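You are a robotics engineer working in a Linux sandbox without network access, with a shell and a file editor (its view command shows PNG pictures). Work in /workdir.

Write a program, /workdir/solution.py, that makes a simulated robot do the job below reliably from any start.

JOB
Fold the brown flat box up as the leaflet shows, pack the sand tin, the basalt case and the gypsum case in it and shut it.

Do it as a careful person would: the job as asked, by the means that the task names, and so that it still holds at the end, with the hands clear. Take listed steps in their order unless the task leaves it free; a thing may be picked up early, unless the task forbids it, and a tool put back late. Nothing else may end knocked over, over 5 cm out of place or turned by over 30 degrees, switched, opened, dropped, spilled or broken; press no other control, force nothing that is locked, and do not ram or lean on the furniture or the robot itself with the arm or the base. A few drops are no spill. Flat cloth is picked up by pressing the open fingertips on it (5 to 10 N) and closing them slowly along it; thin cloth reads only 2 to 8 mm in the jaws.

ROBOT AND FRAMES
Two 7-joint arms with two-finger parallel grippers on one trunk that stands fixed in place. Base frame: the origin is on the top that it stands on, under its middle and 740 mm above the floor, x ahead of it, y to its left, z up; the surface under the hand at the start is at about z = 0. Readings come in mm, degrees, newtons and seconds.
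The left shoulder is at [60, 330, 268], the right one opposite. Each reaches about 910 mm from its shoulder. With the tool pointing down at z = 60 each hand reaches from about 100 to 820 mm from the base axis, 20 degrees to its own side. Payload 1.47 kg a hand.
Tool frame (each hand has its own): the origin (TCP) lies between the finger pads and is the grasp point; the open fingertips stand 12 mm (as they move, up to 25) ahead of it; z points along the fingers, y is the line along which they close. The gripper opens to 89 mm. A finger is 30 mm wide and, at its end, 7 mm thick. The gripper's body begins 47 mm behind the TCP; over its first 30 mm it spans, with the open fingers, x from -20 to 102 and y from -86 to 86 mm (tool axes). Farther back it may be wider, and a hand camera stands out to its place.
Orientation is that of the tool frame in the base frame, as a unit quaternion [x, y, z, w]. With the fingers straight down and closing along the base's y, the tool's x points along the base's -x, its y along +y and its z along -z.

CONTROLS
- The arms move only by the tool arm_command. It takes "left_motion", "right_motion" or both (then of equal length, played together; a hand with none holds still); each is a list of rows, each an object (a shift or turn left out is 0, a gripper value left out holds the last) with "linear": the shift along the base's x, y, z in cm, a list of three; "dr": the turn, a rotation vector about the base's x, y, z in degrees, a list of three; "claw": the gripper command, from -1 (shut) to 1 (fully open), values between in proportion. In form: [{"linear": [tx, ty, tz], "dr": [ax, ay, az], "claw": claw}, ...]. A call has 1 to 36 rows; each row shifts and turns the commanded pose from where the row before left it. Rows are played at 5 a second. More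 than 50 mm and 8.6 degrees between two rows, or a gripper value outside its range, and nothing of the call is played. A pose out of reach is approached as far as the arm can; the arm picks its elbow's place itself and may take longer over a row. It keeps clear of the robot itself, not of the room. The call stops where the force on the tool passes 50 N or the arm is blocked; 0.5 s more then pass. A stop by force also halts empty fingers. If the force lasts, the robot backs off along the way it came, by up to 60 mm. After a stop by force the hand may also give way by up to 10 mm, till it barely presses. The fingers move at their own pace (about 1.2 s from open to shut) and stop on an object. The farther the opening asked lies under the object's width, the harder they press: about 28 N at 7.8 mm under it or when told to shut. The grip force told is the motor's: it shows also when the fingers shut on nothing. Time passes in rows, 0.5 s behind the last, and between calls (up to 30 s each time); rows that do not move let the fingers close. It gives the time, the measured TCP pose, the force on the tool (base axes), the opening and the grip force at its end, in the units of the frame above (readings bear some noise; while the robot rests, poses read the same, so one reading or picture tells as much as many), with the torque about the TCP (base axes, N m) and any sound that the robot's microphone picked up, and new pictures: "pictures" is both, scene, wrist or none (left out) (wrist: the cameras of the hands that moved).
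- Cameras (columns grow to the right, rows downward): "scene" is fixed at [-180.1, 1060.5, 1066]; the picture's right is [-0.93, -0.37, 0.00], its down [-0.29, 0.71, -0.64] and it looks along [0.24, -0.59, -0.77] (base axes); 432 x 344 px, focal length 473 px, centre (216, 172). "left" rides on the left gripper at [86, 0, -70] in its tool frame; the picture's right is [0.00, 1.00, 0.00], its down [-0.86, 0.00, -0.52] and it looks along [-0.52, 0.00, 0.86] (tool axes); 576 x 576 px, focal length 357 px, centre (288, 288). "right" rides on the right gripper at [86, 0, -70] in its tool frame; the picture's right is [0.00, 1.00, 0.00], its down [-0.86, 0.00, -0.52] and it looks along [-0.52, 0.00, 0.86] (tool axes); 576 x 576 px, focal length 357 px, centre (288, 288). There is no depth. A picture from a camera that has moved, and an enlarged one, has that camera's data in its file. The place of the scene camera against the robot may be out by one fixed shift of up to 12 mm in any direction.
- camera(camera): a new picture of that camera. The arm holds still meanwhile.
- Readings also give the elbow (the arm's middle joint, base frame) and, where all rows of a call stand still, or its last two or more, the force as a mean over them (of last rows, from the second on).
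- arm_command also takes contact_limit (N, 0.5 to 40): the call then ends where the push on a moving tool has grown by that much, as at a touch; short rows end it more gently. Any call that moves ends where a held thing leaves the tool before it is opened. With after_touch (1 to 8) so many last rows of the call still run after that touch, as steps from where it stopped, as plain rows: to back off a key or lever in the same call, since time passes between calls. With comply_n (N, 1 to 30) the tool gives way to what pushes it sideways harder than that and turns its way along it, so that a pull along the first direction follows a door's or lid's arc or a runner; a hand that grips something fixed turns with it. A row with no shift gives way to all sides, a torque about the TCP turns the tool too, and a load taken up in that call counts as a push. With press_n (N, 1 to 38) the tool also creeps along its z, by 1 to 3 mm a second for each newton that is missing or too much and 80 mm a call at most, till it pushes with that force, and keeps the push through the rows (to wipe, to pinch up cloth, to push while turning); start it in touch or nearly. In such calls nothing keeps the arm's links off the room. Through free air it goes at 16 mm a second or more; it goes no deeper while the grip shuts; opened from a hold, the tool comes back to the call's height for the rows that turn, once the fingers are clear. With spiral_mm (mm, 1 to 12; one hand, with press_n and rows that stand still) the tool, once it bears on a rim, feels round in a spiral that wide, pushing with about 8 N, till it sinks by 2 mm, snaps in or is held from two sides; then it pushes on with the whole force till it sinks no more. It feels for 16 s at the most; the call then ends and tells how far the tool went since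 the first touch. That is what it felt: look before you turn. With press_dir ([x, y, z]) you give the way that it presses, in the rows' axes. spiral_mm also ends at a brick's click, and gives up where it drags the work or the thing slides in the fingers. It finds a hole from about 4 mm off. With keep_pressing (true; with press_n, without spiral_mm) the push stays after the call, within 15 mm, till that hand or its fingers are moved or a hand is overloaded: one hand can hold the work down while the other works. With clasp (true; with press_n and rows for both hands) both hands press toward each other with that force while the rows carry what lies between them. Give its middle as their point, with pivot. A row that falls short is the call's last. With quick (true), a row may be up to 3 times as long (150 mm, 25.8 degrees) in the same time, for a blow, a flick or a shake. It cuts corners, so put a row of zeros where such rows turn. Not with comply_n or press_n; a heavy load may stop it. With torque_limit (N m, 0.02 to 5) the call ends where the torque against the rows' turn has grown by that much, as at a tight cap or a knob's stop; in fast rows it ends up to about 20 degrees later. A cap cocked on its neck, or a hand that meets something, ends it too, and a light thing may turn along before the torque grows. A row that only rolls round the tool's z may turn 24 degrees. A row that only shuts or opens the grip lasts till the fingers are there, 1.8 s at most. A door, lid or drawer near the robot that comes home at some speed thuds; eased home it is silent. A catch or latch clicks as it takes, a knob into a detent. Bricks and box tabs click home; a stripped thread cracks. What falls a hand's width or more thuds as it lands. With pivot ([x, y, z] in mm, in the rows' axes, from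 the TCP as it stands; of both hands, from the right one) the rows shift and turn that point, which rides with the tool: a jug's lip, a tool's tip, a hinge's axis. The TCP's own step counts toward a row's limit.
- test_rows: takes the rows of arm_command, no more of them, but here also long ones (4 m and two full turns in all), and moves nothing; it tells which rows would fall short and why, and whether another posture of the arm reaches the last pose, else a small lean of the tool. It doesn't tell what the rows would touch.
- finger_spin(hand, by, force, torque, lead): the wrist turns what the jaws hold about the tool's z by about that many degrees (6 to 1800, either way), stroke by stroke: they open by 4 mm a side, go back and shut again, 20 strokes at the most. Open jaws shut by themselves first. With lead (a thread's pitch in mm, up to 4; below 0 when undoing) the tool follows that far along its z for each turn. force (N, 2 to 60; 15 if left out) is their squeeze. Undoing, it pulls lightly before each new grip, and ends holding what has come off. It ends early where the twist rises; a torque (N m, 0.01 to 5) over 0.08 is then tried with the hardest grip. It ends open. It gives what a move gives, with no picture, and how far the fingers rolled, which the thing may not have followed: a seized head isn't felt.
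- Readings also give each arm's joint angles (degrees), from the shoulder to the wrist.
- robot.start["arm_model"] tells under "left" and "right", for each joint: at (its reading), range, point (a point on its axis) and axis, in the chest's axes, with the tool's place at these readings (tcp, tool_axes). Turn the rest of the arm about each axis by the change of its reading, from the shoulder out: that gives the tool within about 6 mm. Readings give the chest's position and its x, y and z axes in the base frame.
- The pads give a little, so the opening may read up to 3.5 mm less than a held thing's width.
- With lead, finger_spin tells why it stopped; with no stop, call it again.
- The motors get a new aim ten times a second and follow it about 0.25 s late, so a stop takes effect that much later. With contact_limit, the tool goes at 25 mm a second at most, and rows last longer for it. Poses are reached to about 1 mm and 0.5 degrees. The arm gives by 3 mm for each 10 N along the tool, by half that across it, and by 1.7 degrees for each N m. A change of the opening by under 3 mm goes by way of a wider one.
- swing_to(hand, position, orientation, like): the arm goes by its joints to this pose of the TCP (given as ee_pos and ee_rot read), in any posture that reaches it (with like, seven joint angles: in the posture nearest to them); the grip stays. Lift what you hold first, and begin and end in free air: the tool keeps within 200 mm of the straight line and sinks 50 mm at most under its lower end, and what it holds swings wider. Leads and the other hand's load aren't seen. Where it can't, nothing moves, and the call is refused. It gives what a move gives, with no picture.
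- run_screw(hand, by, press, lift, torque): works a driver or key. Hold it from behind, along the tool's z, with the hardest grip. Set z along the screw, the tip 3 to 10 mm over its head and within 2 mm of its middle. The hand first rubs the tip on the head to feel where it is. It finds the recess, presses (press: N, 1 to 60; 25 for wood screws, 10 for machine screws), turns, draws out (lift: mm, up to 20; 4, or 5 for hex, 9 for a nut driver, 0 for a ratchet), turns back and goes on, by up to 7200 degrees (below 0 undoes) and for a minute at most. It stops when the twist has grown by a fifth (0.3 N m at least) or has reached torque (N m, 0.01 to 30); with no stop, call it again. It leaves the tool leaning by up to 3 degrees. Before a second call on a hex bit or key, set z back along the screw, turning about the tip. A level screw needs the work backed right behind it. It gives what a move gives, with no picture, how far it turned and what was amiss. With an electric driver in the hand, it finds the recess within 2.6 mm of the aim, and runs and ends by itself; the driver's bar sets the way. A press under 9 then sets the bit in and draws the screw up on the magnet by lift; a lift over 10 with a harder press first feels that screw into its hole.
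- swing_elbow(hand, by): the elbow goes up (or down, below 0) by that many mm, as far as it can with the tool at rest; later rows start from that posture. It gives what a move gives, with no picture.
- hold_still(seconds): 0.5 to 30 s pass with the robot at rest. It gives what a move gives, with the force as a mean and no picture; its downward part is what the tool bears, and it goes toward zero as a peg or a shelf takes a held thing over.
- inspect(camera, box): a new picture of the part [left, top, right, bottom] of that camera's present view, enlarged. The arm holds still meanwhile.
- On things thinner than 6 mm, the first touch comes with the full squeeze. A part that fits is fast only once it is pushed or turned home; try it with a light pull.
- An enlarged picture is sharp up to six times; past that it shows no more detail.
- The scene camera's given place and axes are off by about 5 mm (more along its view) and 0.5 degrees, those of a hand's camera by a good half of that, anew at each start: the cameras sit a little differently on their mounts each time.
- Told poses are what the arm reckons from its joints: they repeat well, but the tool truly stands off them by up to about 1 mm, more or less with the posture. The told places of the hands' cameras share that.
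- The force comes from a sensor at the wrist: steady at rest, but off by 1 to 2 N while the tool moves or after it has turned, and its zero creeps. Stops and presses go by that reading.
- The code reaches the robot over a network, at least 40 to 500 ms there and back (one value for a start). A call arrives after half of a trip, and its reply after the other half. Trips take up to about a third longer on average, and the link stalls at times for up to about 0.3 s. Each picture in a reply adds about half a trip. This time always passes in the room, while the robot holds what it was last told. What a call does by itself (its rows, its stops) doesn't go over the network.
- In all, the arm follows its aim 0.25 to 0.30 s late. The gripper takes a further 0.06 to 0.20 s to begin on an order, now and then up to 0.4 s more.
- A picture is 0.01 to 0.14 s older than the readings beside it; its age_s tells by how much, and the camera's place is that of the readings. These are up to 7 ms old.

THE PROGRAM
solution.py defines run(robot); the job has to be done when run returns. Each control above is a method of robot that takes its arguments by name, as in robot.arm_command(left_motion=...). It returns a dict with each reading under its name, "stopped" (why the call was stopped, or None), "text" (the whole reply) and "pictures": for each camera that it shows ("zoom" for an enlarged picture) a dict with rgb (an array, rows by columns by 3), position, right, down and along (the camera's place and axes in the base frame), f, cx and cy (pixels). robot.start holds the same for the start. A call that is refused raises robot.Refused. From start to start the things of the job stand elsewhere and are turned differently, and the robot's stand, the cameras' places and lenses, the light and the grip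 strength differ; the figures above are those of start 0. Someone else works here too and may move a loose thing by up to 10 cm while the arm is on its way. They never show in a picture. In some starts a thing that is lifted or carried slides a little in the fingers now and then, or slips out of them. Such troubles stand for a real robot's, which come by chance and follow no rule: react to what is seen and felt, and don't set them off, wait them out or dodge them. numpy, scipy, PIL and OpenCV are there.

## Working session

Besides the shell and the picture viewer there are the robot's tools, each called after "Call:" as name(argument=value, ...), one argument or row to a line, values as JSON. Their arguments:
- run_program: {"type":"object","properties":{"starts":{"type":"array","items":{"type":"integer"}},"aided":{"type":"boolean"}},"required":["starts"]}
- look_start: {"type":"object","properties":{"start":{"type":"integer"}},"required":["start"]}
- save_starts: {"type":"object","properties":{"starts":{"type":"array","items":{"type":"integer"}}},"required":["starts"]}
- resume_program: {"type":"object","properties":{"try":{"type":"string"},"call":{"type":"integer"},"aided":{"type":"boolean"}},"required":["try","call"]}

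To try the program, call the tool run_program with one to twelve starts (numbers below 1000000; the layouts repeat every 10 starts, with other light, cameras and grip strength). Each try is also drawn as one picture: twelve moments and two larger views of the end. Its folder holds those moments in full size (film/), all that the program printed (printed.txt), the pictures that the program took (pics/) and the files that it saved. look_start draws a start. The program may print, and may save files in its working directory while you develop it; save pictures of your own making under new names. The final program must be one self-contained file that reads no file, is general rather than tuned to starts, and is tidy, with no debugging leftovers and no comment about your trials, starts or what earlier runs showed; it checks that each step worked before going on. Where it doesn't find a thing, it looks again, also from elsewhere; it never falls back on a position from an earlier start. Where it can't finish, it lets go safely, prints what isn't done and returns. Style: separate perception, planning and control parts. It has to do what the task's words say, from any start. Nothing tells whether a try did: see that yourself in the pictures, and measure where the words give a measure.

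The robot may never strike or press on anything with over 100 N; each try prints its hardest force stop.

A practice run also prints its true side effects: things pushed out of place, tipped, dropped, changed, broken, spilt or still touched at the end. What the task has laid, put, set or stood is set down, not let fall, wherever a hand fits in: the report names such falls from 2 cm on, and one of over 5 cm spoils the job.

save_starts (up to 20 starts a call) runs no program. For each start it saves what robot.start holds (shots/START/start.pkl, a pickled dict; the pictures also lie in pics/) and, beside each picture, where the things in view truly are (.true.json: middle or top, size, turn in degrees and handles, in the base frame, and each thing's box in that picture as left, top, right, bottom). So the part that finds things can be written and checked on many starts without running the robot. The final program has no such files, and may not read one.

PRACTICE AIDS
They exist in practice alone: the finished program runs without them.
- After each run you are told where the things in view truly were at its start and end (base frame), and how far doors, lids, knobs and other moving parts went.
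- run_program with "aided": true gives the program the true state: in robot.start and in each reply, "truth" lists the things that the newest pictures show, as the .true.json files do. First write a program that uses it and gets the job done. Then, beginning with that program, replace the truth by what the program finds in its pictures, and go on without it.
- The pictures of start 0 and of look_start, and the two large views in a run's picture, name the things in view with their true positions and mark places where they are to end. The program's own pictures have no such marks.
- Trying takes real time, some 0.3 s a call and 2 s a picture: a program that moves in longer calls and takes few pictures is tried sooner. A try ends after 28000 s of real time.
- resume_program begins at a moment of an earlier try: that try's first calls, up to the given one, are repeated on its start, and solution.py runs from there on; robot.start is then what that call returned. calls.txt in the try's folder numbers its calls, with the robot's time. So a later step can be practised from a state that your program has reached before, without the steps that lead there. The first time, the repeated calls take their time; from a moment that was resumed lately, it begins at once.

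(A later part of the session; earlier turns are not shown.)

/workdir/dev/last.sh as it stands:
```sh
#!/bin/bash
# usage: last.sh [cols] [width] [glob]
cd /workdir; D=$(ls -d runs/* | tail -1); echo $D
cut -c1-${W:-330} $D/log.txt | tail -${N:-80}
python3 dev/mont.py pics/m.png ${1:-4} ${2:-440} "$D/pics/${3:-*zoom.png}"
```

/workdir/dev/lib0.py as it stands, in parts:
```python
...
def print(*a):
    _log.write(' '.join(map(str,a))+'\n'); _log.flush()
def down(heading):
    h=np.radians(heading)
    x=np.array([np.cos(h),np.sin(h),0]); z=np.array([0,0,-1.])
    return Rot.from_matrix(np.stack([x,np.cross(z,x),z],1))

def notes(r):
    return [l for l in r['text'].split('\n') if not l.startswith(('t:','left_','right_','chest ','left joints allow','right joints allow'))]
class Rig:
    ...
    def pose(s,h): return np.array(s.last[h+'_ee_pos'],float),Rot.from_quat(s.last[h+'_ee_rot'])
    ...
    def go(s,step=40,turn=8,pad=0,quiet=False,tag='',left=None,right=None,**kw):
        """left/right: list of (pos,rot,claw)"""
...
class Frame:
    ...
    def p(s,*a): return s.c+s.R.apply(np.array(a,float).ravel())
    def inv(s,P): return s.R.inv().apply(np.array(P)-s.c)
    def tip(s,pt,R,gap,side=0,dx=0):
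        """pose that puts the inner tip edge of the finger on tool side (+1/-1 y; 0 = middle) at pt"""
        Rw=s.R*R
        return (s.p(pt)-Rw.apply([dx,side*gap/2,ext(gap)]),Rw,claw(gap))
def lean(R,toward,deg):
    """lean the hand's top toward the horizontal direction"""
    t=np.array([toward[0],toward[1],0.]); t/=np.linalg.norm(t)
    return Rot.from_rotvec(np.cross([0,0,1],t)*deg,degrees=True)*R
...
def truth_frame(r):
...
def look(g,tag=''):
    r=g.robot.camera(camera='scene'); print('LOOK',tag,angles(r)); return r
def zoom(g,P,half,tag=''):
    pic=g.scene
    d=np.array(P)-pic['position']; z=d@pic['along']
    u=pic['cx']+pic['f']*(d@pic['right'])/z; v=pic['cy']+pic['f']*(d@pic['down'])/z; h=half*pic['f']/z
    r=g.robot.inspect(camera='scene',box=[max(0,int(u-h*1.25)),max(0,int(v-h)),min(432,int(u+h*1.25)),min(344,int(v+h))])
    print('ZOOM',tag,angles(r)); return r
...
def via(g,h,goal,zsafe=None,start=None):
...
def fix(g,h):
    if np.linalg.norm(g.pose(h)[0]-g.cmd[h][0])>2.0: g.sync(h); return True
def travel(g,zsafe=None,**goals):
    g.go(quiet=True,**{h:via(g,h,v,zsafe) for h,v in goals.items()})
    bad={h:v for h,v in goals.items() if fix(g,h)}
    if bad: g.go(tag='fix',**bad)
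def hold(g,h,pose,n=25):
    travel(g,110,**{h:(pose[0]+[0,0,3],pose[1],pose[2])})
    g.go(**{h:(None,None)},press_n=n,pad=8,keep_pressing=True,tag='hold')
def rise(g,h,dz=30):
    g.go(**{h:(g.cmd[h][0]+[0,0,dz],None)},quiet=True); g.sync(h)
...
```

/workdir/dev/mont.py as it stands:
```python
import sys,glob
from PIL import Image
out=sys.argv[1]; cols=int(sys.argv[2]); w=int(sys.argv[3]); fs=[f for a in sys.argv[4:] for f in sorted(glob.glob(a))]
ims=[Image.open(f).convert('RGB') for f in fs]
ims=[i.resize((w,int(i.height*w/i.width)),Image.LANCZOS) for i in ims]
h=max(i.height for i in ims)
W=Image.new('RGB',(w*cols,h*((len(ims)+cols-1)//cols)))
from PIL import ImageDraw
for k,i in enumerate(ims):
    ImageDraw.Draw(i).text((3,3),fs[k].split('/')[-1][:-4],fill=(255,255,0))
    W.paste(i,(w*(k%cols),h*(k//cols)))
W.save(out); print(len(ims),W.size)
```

```bash
W=190 /workdir/dev/last.sh
```

```text
runs/012_start51
[12] hold r p=[155.2,193.2,14.8] e=[-0.3,2.1,-3.2] F=[-0.3,-5.4,19.7] g=89.1
   NOTE ['stops so far: 1, the hardest at 50 N', 'stopped in row 12 (right hand): the force on the tool passed its limit at 50 N (the readings are from after the stop); the commanded pose is
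[16] drag r p=[218.9,156.0,15.0] e=[-46.1,36.0,0.0] F=[1.0,1.0,2.1] g=89.8
   NOTE ['stops so far: 1, the hardest at 50 N']
LOOK  box=([156,144,2.0],3,0)
   NOTE ['stops so far: 1, the hardest at 50 N']
   NOTE ['stops so far: 1, the hardest at 50 N']
[22] hold r p=[216.0,169.5,15.2] e=[1.3,2.0,-2.8] F=[-1.5,-5.5,20.2] g=89.1
   NOTE ['stops so far: 1, the hardest at 50 N']
[25] drag r p=[261.4,126.5,13.5] e=[-3.6,6.5,-1.5] F=[-6.1,3.9,18.9] g=90.4
   NOTE ['stops so far: 1, the hardest at 50 N']
LOOK  box=([199,118,2.0],2,0)
   NOTE ['stops so far: 1, the hardest at 50 N']
   NOTE ['stops so far: 1, the hardest at 50 N']
   NOTE ['stops so far: 1, the hardest at 50 N']
[36] hold l p=[227.5,198.1,26.9] e=[1.6,-1.0,-3.5] F=[-9.7,5.6,31.4] g=0.0
   NOTE ['stops so far: 1, the hardest at 50 N']
[39]  r p=[309.1,52.1,24.8] e=[0.4,-0.1,-0.2] F=[0.8,0.9,-1.3] g=88.7
   NOTE ['stops so far: 1, the hardest at 50 N']
[42]  r p=[300.6,50.8,66.7] e=[2.4,-1.0,-0.6] F=[4.4,-0.1,-4.6] g=88.7
   NOTE ['stops so far: 1, the hardest at 50 N']
[45] 60 r p=[275.6,49.5,56.0] e=[3.0,-1.3,1.0] F=[5.0,-0.3,-1.7] g=88.7
ZOOM  LBE=0.9 RS=60.4 box=([200,116,2.0],2,0)
   NOTE ['stops so far: 1, the hardest at 50 N']
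LOOK free LBE=0.9 RS=29.5 box=([200,116,2.0],2,0)
   NOTE ['stops so far: 1, the hardest at 50 N']
[52] 90 r p=[258.5,48.2,63.5] e=[3.2,0.5,2.9] F=[4.8,1.0,1.5] g=88.7
ZOOM  LBE=0.9 RS=83.3 box=([200,116,1.0],1,0)
   NOTE ['stops so far: 1, the hardest at 50 N']
LOOK free LBE=0.9 RS=42.1 box=([200,115,2.0],1,0)
   NOTE ['stops so far: 1, the hardest at 50 N']
[59] 90 r p=[256.7,45.6,61.5] e=[2.2,-0.4,0.9] F=[5.5,0.8,-1.1] g=88.7
ZOOM  LBE=0.9 RS=85.9 box=([200,115,1.0],1,0)
[80] held r p=[256.3,45.2,61.5] e=[1.8,-0.8,0.9] F=[4.8,-0.4,-0.4] g=88.7
LOOK  RS=86.0 box=([200,115,1.0],1,0)
   NOTE ['stops so far: 1, the hardest at 50 N']
LOOK free LBE=0.9 RS=49.7 box=([200,115,2.0],1,0)
   NOTE ['stops so far: 1, the hardest at 50 N']
[88] 110 r p=[244.3,44.3,59.9] e=[2.8,-1.2,0.9] F=[5.1,-0.6,1.5] g=88.7
ZOOM  LBE=0.9 RS=104.0 box=([200,115,1.0],1,0)
   NOTE ['stops so far: 1, the hardest at 50 N']
LOOK free LBE=0.8 RS=55.8 box=([200,115,2.0],1,0)
   NOTE ['stops so far: 1, the hardest at 50 N']
[97] 130 r p=[233.5,45.5,54.9] e=[3.1,0.2,1.7] F=[4.2,-1.8,2.4] g=88.7
ZOOM  LBE=0.8 RS=123.1 box=([200,115,1.0],1,0)
   NOTE ['stops so far: 1, the hardest at 50 N']
LOOK free LBE=0.8 RS=65.3 box=([200,115,2.0],1,0)
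   NOTE ['stops so far: 1, the hardest at 50 N']
[108] 150 r p=[226.8,47.6,47.9] e=[4.8,2.4,4.0] F=[6.0,-3.1,6.5] g=89.1
ZOOM  LBE=0.8 RBE=-7.8 RFE=-7.9 RS=138.5 box=([200,115,1.0],1,0)
   NOTE ['stops so far: 1, the hardest at 50 N']
LOOK free LBE=0.8 RBE=-0.9 RFE=-0.9 RS=75.3 box=([200,115,2.0],1,0)
   NOTE ['stops so far: 1, the hardest at 50 N']
[119] 170 r p=[226.1,46.5,39.5] e=[8.9,1.3,7.2] F=[11.7,-5.3,12.8] g=90.1
ZOOM  LBE=0.8 RBE=-30.8 RFE=-30.9 RS=147.9 box=([200,115,1.0],1,0)
   NOTE ['stops so far: 1, the hardest at 50 N']
LOOK free LBE=0.8 RBE=-13.9 RFE=-13.9 RS=83.2 box=([200,115,2.0],1,0)
ZOOM  LBE=0.8 RBE=-13.8 RFE=-13.8 RS=83.1 box=([200,115,2.0],0,0)
8 (1760, 700)
```

View /workdir/pics/m.png

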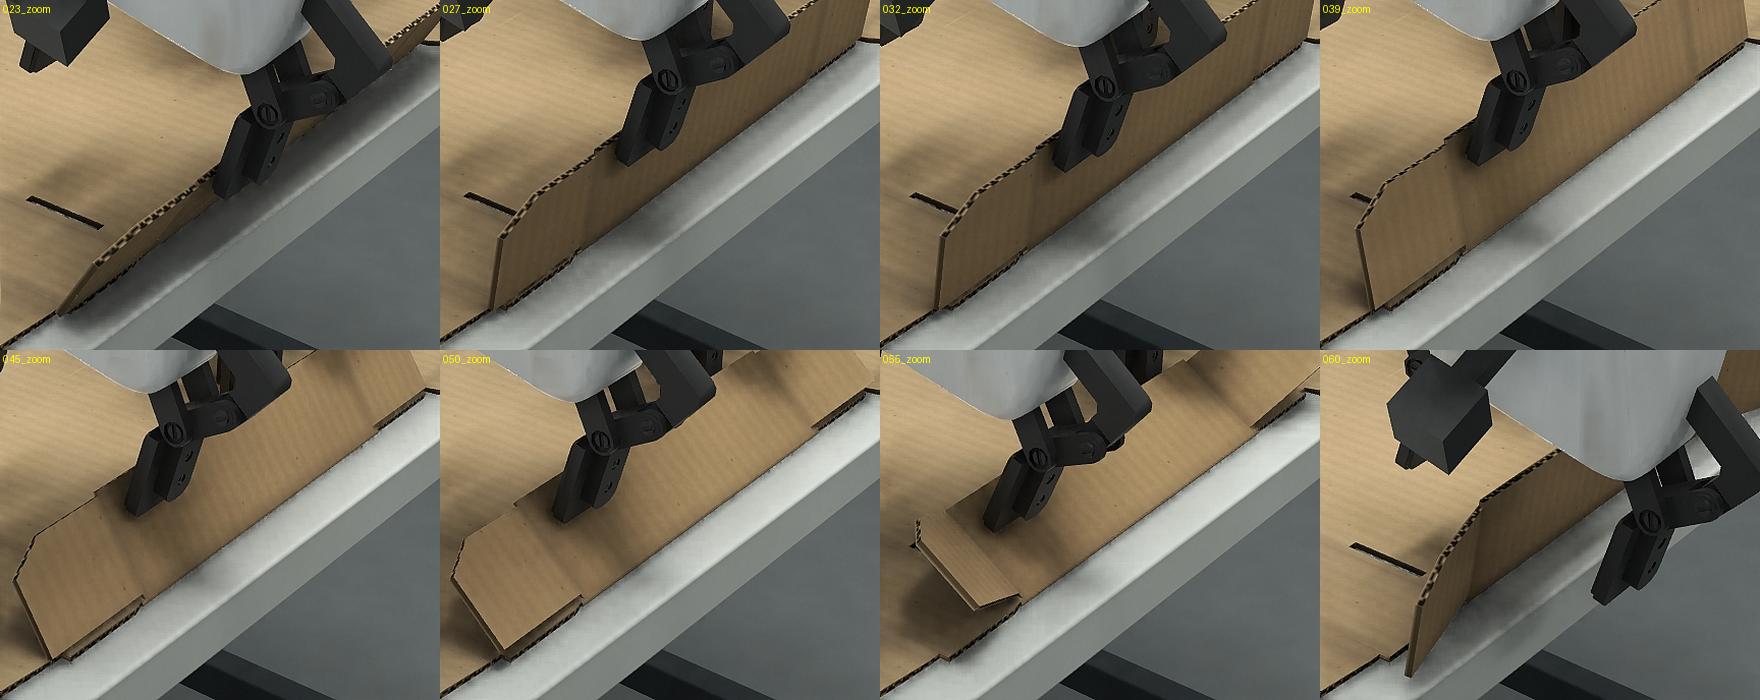

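```bash
cd /workdir && sed -i "s/'left joints allow'/'stops so far','left joints allow'/" dev/lib0.py && cat > dev/e5.py <<'E'
def run(robot):
    g=Rig(robot); g.brief=0
    travel(g,left=([380,430,300],down(0),-1),right=([330,-130,250],down(45),-1))
    def test(h,a,b,hd,tag=''):
        pts=via(g,h,(a,down(hd)),200)+[(np.array(b,float),down(hd))]
        cur=g.cmd[h]; rows=[]
        for w in pts:
            rows.append({'linear':((w[0]-cur[0])/10).tolist(),'dr':(w[1]*cur[1].inv()).as_rotvec(degrees=True).tolist()}); cur=w
        r=robot.test_rows(**{h+'_motion':rows})
        print(h,a,b,hd,tag,'|',r['text'].replace('\n',' / '))
    for z in (25,60,120,200):
        for hd in (0,90,180):
            test('right',[250,0,z],[0,0,z],hd)
    for hd in (0,90,-60):
        test('right',[250,140,25],[-50,140,25],hd)
        test('right',[250,90,25],[-50,90,25],hd)
        test('right',[250,-100,25],[-50,-100,25],hd)
    for z in (25,80,200):
      for hd in (0,90,170):
        test('right',[400,-330,z],[100,-330,z],hd)
    for hd in (0,90):
        test('right',[250,200,25],[60,330,25],hd)
    travel(g,left=([250,60,60],down(0),-1))
    for hd in (0,90,-90):
        test('right',[250,-160,60],[250,60,60],hd,'other hand')
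E
cat dev/lib0.py dev/e5.py > solution.py
```

```text
(no output)
```

Call:
run_program(
  starts=[51],
  aided=true,
)

```text
start 51: the program ran to its end; ended at 16 s after 37 calls; force stops 0; side effects: none; picture: runs/013_start51/film.png
truly, at the start (base frame, mm): brown flat box middle [97.0, 167.0, 2.0], turned 4.0 degrees; sand tin middle [22.0, -116.0, 10.0], turned -17.0 degrees; brown flat box inside top [97.0, 169.0, 3.0], turned 4.0 degrees; basalt case middle [232.0, -152.0, 10.0], turned 60.0 degrees; gypsum case middle [121.0, -150.0, 10.0], turned 87.0 degrees; brown flat box right side middle [213.0, 176.0, 2.0], turned to 0.0 degrees (shut 90.0, open 0.0); brown flat box right back ear middle [204.0, 295.0, 2.0], turned to 0.0 degrees (shut 90.0, open 0.0); brown flat box right front ear middle [221.0, 53.0, 2.0], turned to -0.0 degrees (shut 90.0, open 0.0); brown flat box right lid wing middle [185.0, 414.0, 2.0], turned to 0.0 degrees (shut 90.0, open 0.0); brown flat box back wall middle [88.0, 288.0, 2.0], turned to -0.0 degrees (shut 90.0, open 0.0); brown flat box inner wall middle [110.0, -7.0, 2.0], turned to 0.0 degrees (shut 90.0, open 0.0); brown flat box front wall middle [106.0, 47.0, 2.0], turned to -0.0 degrees (shut 90.0, open 0.0); brown flat box wall top middle [108.0, 19.0, 2.0], turned to -0.0 degrees (shut 90.0, open 0.0)
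truly, at the end (base frame, mm): brown flat box middle [97.0, 167.0, 2.0], turned 4.0 degrees; sand tin middle [22.0, -116.0, 10.0], turned -17.0 degrees; brown flat box inside top [97.0, 169.0, 3.0], turned 4.0 degrees; basalt case middle [232.0, -152.0, 10.0], turned 60.0 degrees; gypsum case middle [121.0, -150.0, 10.0], turned 87.0 degrees; brown flat box right front ear middle [221.0, 53.0, 2.0], turned to -0.0 degrees (shut 90.0, open 0.0); brown flat box right side middle [213.0, 176.0, 2.0], turned to 0.0 degrees (shut 90.0, open 0.0); brown flat box front wall middle [106.0, 47.0, 2.0], turned to -0.0 degrees (shut 90.0, open 0.0); brown flat box wall top middle [108.0, 19.0, 2.0], turned to -0.0 degrees (shut 90.0, open 0.0); brown flat box inner wall middle [110.0, -7.0, 2.0], turned to 0.0 degrees (shut 90.0, open 0.0); brown flat box right back ear middle [204.0, 295.0, 2.0], turned to 0.0 degrees (shut 90.0, open 0.0); brown flat box back wall middle [88.0, 288.0, 2.0], turned to -0.0 degrees (shut 90.0, open 0.0); brown flat box left side middle [-18.0, 159.0, 2.0], turned to 0.0 degrees (shut 90.0, open 0.0); brown flat box left back ear middle [-27.0, 279.0, 2.0], turned to 0.0 degrees (shut 90.0, open 0.0); brown flat box right lid wing middle [185.0, 414.0, 2.0], turned to 0.0 degrees (shut 90.0, open 0.0); brown flat box lid middle [80.0, 403.0, 2.0], turned to 0.0 degrees (shut 90.0, open 0.0)
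truly, parts that move: brown flat box right side turns from 90 (shut) to 0 (open) degrees: 0 at the start, 0 to 0 on the way, 0 at the end; brown flat box right back ear turns from 90 (shut) to 0 (open) degrees: 0 at the start, 0 to 0 on the way, 0 at the end; brown flat box right front ear turns from 90 (shut) to 0 (open) degrees: -0 at the start, -0 to -0 on the way, -0 at the end; brown flat box right lid wing turns from 90 (shut) to 0 (open) degrees: 0 at the start, 0 to 0 on the way, 0 at the end; brown flat box back wall turns from 90 (shut) to 0 (open) degrees: -0 at the start, -0 to -0 on the way, -0 at the end; brown flat box inner wall turns from 90 (shut) to 0 (open) degrees: 0 at the start, 0 to 0 on the way, 0 at the end; brown flat box front wall turns from 90 (shut) to 0 (open) degrees: -0 at the start, -0 to -0 on the way, -0 at the end; brown flat box wall top turns from 90 (shut) to 0 (open) degrees: -0 at the start, -0 to -0 on the way, -0 at the end
```

```bash
cd /workdir; D=$(ls -d runs/* | tail -1); sed -n 1,1p $D/log.txt; sed -E 's/\|.*would fall short//; s/out of reach, approached as far as the arm can//' $D/log.txt | cut -c1-170
```

```text
right [250, 0, 25] [0, 0, 25] 0  | right hand would fall short: row 7 (row 7: the arm would meet the robot's body; short by 74.0 mm and 0.0 degrees; no clear posture reaches the last pose from here)
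right [250, 0, 25] [0, 0, 25] 0  : row 7 (row 7: the arm would meet the robot's body; short by 74.0 mm and 0.0 degrees; no clear posture reaches the last pose from here)
right [250, 0, 25] [0, 0, 25] 90  : row 7 (row 7: the arm would meet the robot's body; short by 86.0 mm and 0.0 degrees; no clear posture reaches the last pose from here)
right [250, 0, 25] [0, 0, 25] 180  : row 7 (row 7: the arm would meet the robot's body; short by 131.0 mm and 0.0 degrees; no clear posture reaches the last pose from her
right [250, 0, 60] [0, 0, 60] 0  : row 7 (row 7: the arm would meet the robot's body; short by 70.0 mm and 0.0 degrees; no clear posture reaches the last pose from here)
right [250, 0, 60] [0, 0, 60] 90  : row 7 (row 7: the arm would meet the robot's body; short by 76.0 mm and 0.0 degrees; no clear posture reaches the last pose from here)
right [250, 0, 60] [0, 0, 60] 180  : row 7 (row 7: the arm would meet the robot's body; short by 117.0 mm and 0.0 degrees; no clear posture reaches the last pose from her
right [250, 0, 120] [0, 0, 120] 0  : row 7 (row 7: the arm would meet the robot's body; short by 48.0 mm and 0.0 degrees; no clear posture reaches the last pose from here
right [250, 0, 120] [0, 0, 120] 90  : row 7 (row 7: the arm would meet the robot's body; short by 56.0 mm and 0.0 degrees; no clear posture reaches the last pose from her
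right [250, 0, 120] [0, 0, 120] 180  : row 7 (row 7: the arm would meet the robot's body; short by 102.0 mm and 0.0 degrees; no clear posture reaches the last pose from h
right [250, 0, 200] [0, 0, 200] 0  : row 7 (row 7: the arm would meet the robot's body; short by 28.0 mm and 0.0 degrees; no clear posture reaches the last pose from here
right [250, 0, 200] [0, 0, 200] 90  : row 7 (row 7: the arm would meet the robot's body; short by 36.0 mm and 0.0 degrees; no clear posture reaches the last pose from her
right [250, 0, 200] [0, 0, 200] 180  : row 7 (row 7: the arm would meet the robot's body; short by 80.0 mm and 0.0 degrees; no clear posture reaches the last pose from he
right [250, 140, 25] [-50, 140, 25] 0  | every row is in reach
right [250, 90, 25] [-50, 90, 25] 0  : row 7 (row 7: the arm would meet the robot's body; short by 40.0 mm and 0.0 degrees; another posture of the arm reaches the last po
right [250, -100, 25] [-50, -100, 25] 0  | every row is in reach
right [250, 140, 25] [-50, 140, 25] 90  | every row is in reach
right [250, 90, 25] [-50, 90, 25] 90  : row 7 (row 7: the arm would meet the robot's body; short by 29.0 mm and 0.0 degrees; another posture of the arm reaches the last p
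right [250, -100, 25] [-50, -100, 25] 90  : row 7 (row 7: the arm would meet the robot's body; short by 97.0 mm and 0.0 degrees; another posture of the arm reaches the la
right [250, 140, 25] [-50, 140, 25] -60  | every row is in reach
right [250, 90, 25] [-50, 90, 25] -60  : row 7 (row 7: the arm would meet the robot's body; short by 50.0 mm and 0.0 degrees; no clear posture reaches the last pose from 
right [250, -100, 25] [-50, -100, 25] -60  | every row is in reach
right [400, -330, 25] [100, -330, 25] 0  : row 7 (row 7: joint 4 at its end (1 is at the shoulder); short by 140.0 mm and 0.0 degrees; no clear posture reaches the last p
right [400, -330, 25] [100, -330, 25] 90  : row 7 (row 7: joint 4 at its end (1 is at the shoulder); short by 140.0 mm and 0.0 degrees; no clear posture reaches the last 
right [400, -330, 25] [100, -330, 25] 170  : row 7 (row 7: the arm would meet the robot's body; short by 156.0 mm and 0.0 degrees; no clear posture reaches the last pose 
right [400, -330, 80] [100, -330, 80] 0  : row 7 (row 7: joint 2, 4 at its end (1 is at the shoulder); short by 114.0 mm and 0.0 degrees; no clear posture reaches the las
right [400, -330, 80] [100, -330, 80] 90  : row 7 (row 7: joint 2, 4 at its end (1 is at the shoulder); short by 114.0 mm and 0.0 degrees; no clear posture reaches the la
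right [400, -330, 80] [100, -330, 80] 170  : row 7 (row 7: the arm would meet the robot's body; short by 141.0 mm and 0.0 degrees; no clear posture reaches the last pose 
right [400, -330, 200] [100, -330, 200] 0  : row 7 (row 7: the arm would meet the robot's body; short by 86.0 mm and 0.0 degrees; no clear posture reaches the last pose f
right [400, -330, 200] [100, -330, 200] 90  : row 7 (row 7: the arm would meet the robot's body; short by 86.0 mm and 0.0 degrees; no clear posture reaches the last pose 
right [400, -330, 200] [100, -330, 200] 170  : row 7 (row 7: the arm would meet the robot's body; short by 143.0 mm and 0.0 degrees; no clear posture reaches the last pos
right [250, 200, 25] [60, 330, 25] 0  : row 7 (row 7: the arm would meet the other arm; short by 129.0 mm and 0.0 degrees; no clear posture reaches the last pose from her
right [250, 200, 25] [60, 330, 25] 90  : row 7 (row 7: the arm would meet the other arm; short by 132.0 mm and 0.0 degrees; no clear posture reaches the last pose from he
right [250, -160, 60] [250, 60, 60] 0 other hand : row 7 (row 7: the arm would meet the other arm; short by 82.0 mm and 0.0 degrees; no clear posture reaches the last pos
right [250, -160, 60] [250, 60, 60] 90 other hand : row 7 (row 7: the arm would meet the other arm; short by 82.0 mm and 0.0 degrees; no clear posture reaches the last po
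right [250, -160, 60] [250, 60, 60] -90 other hand : row 7 (row 7: the arm would meet the other arm; short by 80.0 mm and 0.0 degrees; no clear posture reaches the last p
```

```bash
cd /workdir && cat > dev/ops0.py <<'E'
def setup(robot):
    g=Rig(robot); r=look(g); g.scene=r['pictures']['scene']
    return g,truth_frame(r)
def fold_flat(g,h,B,hinge,out,width,hd,final,sq=7,first=38,rad=None,dwell=0,shots=True,lam=3):
    """hinge: (u,v) point on the crease, out: unit dir toward the free edge"""
    o=np.array([out[0],out[1],0.]); H=np.array([hinge[0],hinge[1],1.5]); Z=np.array([0,0,1.])
    R=lean(down(hd),o,lam)
    def at(r,z,R=R):
        y=R.apply([0,1,0]); y*=np.sign(y@o)
        return B.tip(H+o*r+Z*(z-1.5)+6.5*y,R,0)
    def arc(r,a,off=1.5,R=R):
        a=np.radians(a); return at(r*np.cos(a)+off*np.sin(a),1.5+r*np.sin(a)-off*np.cos(a),R)
    travel(g,110,**{h:at(width+7,5)})
    g.go(**{h:at(width+7,-3)},step=1,contact_limit=2,tag='table')
    dz=g.pose(h)[0][2]-at(0,0)[0][2]
    g.go(**{h:at(width+6,dz+0.3)},quiet=True)
    g.go(**{h:at(width-6,dz+0.3)},step=1.5,contact_limit=3,tag='edge')
    dr=B.R.apply(o)@(g.pose(h)[0]-at(width,0)[0]); print('dz',round(dz,2),'dr',round(dr,2))
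    r=width+dr-sq
    g.go(**{h:[at(r,dz+0.3)]},step=3,tag='sq')
    for a in ((10,22,first) if shots else (first,)):
        g.go(**{h:[arc(r,b) for b in ((a,) if shots else (10,20,30,first))]},step=4,tag=a)
        if shots: zoom(g,B.p(H+o*20),70)
    g.go(**{h:[arc(width-2,first-10),arc(width+4,first*0.4),at(width+5,3)]},step=5,tag='rest'); look(g)
    rad=rad or width-11
    k=width/48
    path=[at(width*.88,4),at(width*.7,12*k),at(width*.45,24*k),at(width*.15,31*k)]+[arc(rad,a) for a in np.linspace(100,final,6)]
    g.go(**{h:path},step=5,pad=2+int(dwell*5),tag='over'); zoom(g,B.p(H),70)
    g.go(**{h:[arc(rad+4,a) for a in np.linspace(final,95,4)]+[at(12,width),at(12,width+25)]},step=8,tag='off'); fix(g,h)
    return truth_frame(look(g))
E
cat > dev/e4.py <<'E'
def run(robot):
    g,B=setup(robot)
    rise(g,'left')
    travel(g,150,right=B.tip([-100,-90,120],down(-45),0))
    hold(g,'left',B.tip([55,30,3],down(0),0),35)
    B=fold_flat(g,'right',B,(-91.5,30),(-1,0),48,90,155)
E
cat dev/lib0.py dev/ops0.py dev/e4.py > solution.py
```

```text
(no output)
```

Call:
resume_program(
  try="012_start51",
  call=46,
  aided=true,
)

```text
start 51: the program ran to its end; ended at 162 s after 22 calls; force stops 1, the hardest at 50 N; side effects: post box is still touched; picture: runs/014_start51/film.png
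truly, at the start (base frame, mm): brown flat box middle [97.0, 167.0, 2.0], turned 4.0 degrees; sand tin middle [22.0, -116.0, 10.0], turned -17.0 degrees; brown flat box inside top [97.0, 169.0, 3.0], turned 4.0 degrees; basalt case middle [232.0, -152.0, 10.0], turned 60.0 degrees; gypsum case middle [121.0, -150.0, 10.0], turned 87.0 degrees; brown flat box right side middle [213.0, 176.0, 2.0], turned to 0.0 degrees (shut 90.0, open 0.0); brown flat box right back ear middle [204.0, 295.0, 2.0], turned to 0.0 degrees (shut 90.0, open 0.0); brown flat box right front ear middle [221.0, 53.0, 2.0], turned to -0.0 degrees (shut 90.0, open 0.0); brown flat box right lid wing middle [185.0, 414.0, 2.0], turned to 0.0 degrees (shut 90.0, open 0.0); brown flat box back wall middle [88.0, 288.0, 2.0], turned to -0.0 degrees (shut 90.0, open 0.0); brown flat box inner wall middle [110.0, -7.0, 2.0], turned to 0.0 degrees (shut 90.0, open 0.0); brown flat box front wall middle [106.0, 47.0, 2.0], turned to -0.0 degrees (shut 90.0, open 0.0); brown flat box wall top middle [108.0, 19.0, 2.0], turned to -0.0 degrees (shut 90.0, open 0.0)
truly, at the end (base frame, mm): brown flat box middle [204.0, 113.0, 2.0], turned 0.0 degrees; sand tin middle [22.0, -116.0, 10.0], turned -17.0 degrees; brown flat box inside top [204.0, 114.0, 3.0], turned 0.0 degrees; basalt case middle [232.0, -152.0, 10.0], turned 60.0 degrees; gypsum case middle [121.0, -150.0, 10.0], turned 87.0 degrees; brown flat box right side middle [299.0, 113.0, 25.0], turned to 83.1 degrees (shut 90.0, open 0.0); brown flat box left side middle [89.0, 112.0, 2.0], turned to 0.0 degrees (shut 90.0, open 0.0); brown flat box right back ear middle [304.0, 233.0, 24.0], turned to -13.8 degrees (shut 90.0, open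 0.0); brown flat box left back ear middle [88.0, 232.0, 2.0], turned to 0.8 degrees (shut 90.0, open 0.0); brown flat box back wall middle [204.0, 233.0, 2.0], turned to 0.3 degrees (shut 90.0, open 0.0); brown flat box right front ear middle [306.0, -8.0, 25.0], turned to -13.8 degrees (shut 90.0, open 0.0); brown flat box front wall middle [205.0, -8.0, 2.0], turned to 0.0 degrees (shut 90.0, open 0.0); brown flat box left front ear middle [90.0, -10.0, 2.0], turned to 0.2 degrees (shut 90.0, open 0.0); brown flat box wall top middle [205.0, -36.0, 2.0], turned to -0.0 degrees (shut 90.0, open 0.0); brown flat box inner wall middle [205.0, -62.0, 2.0], turned to -0.0 degrees (shut 90.0, open 0.0); brown flat box left lid wing middle [97.0, 351.0, 2.0], turned to 0.0 degrees (shut 90.0, open 0.0)
truly, parts that move: brown flat box right side turns from 90 (shut) to 0 (open) degrees: 0 at the start, 0 to 147.9 on the way, 83.1 at the end; brown flat box right back ear turns from 90 (shut) to 0 (open) degrees: 0 at the start, -30.8 to 0.5 on the way, -13.8 at the end; brown flat box right front ear turns from 90 (shut) to 0 (open) degrees: -0 at the start, -30.9 to 0.5 on the way, -13.8 at the end; brown flat box right lid wing turns from 90 (shut) to 0 (open) degrees: 0 at the start, 0 to 0.2 on the way, 0.1 at the end; brown flat box back wall turns from 90 (shut) to 0 (open) degrees: -0 at the start, -0 to 0.8 on the way, 0.3 at the end; brown flat box inner wall turns from 90 (shut) to 0 (open) degrees: 0 at the start, 0 to 0 on the way, -0 at the end; brown flat box front wall turns from 90 (shut) to 0 (open) degrees: -0 at the start, -0 to 0.5 on the way, 0 at the end; brown flat box wall top turns from 90 (shut) to 0 (open) degrees: -0 at the start, -0 to -0 on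 the way, -0 at the end
```

```bash
W=150 /workdir/dev/last.sh
```

```text
runs/014_start51
LOOK  LBE=0.8 RBE=-13.9 RFE=-13.9 RS=83.2 box=([200,115,2.0],1,0)
[135] hold l p=[255.3,145.0,27.0] e=[0.7,-0.7,-3.4] F=[-9.7,7.5,34.4] g=0.0
   NOTE ["stopped in row 6 (right hand): the force on the tool changed by as much as was asked; the commanded pose now lies on the row's line, as far 
[142] table r p=[44.8,143.6,24.7] e=[-0.6,0.4,3.7] F=[0.0,-0.3,0.2] g=0.0
   NOTE ["stopped in row 8 (right hand): the force on the tool changed by as much as was asked; the commanded pose now lies on the row's line, as far 
[146] edge r p=[56.1,143.1,24.8] e=[-2.3,-0.2,-0.2] F=[-0.5,-0.1,-0.1] g=0.0
dz 0.67 dr -3.71
[147] sq r p=[57.8,142.9,24.7] e=[-5.3,-0.5,-0.3] F=[-7.2,-1.0,0.5] g=0.0
[148] 10 r p=[58.3,142.9,29.6] e=[-5.1,-0.5,-0.9] F=[-7.2,-0.9,-1.4] g=0.0
ZOOM  LBE=0.8 LS=6.1 RBE=-13.8 RFE=-13.8 RS=83.1 box=([204,113,2.0],0,0)
[150] 22 r p=[64.8,143.4,37.8] e=[-0.5,-0.0,-0.3] F=[0.2,-0.1,0.2] g=0.0
ZOOM  LBE=0.8 RBE=-13.8 RFE=-13.8 RS=83.1 box=([204,113,2.0],0,0)
[152] 38 r p=[69.9,143.9,47.9] e=[-0.2,0.4,0.6] F=[0.6,-0.3,0.1] g=0.0
ZOOM  LBE=0.8 RBE=-13.8 RFE=-13.8 RS=83.1 box=([204,113,2.0],0,0)
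[154] rest r p=[47.5,144.0,26.9] e=[0.1,0.8,-0.1] F=[0.5,0.0,0.1] g=0.0
LOOK  LBE=0.8 RBE=-13.8 RFE=-13.8 RS=83.1 box=([204,113,2.0],0,0)
   NOTE ['right hand out of reach, approached as far as the arm can: row 25 (row 25: the arm would meet the other arm; short by 4.0 mm and 0.0 degrees
[160] over r p=[125.1,143.5,53.3] e=[-8.2,-0.7,10.8] F=[0.4,0.3,0.2] g=0.0
ZOOM  LBE=0.8 RBE=-13.8 RFE=-13.8 RS=83.1 box=([204,113,2.0],0,0)
   NOTE ['right hand out of reach, approached as far as the arm can: row 1 (row 1: the arm would meet the other arm; short by 4.0 mm and 0.0 degrees)'
[162] off r p=[124.9,143.5,53.4] e=[36.5,-0.2,-43.6] F=[0.4,0.4,0.5] g=0.0
LOOK  LBE=0.8 RBE=-13.8 RFE=-13.8 RS=83.1 box=([204,113,2.0],0,0)
4 (1760, 350)
```

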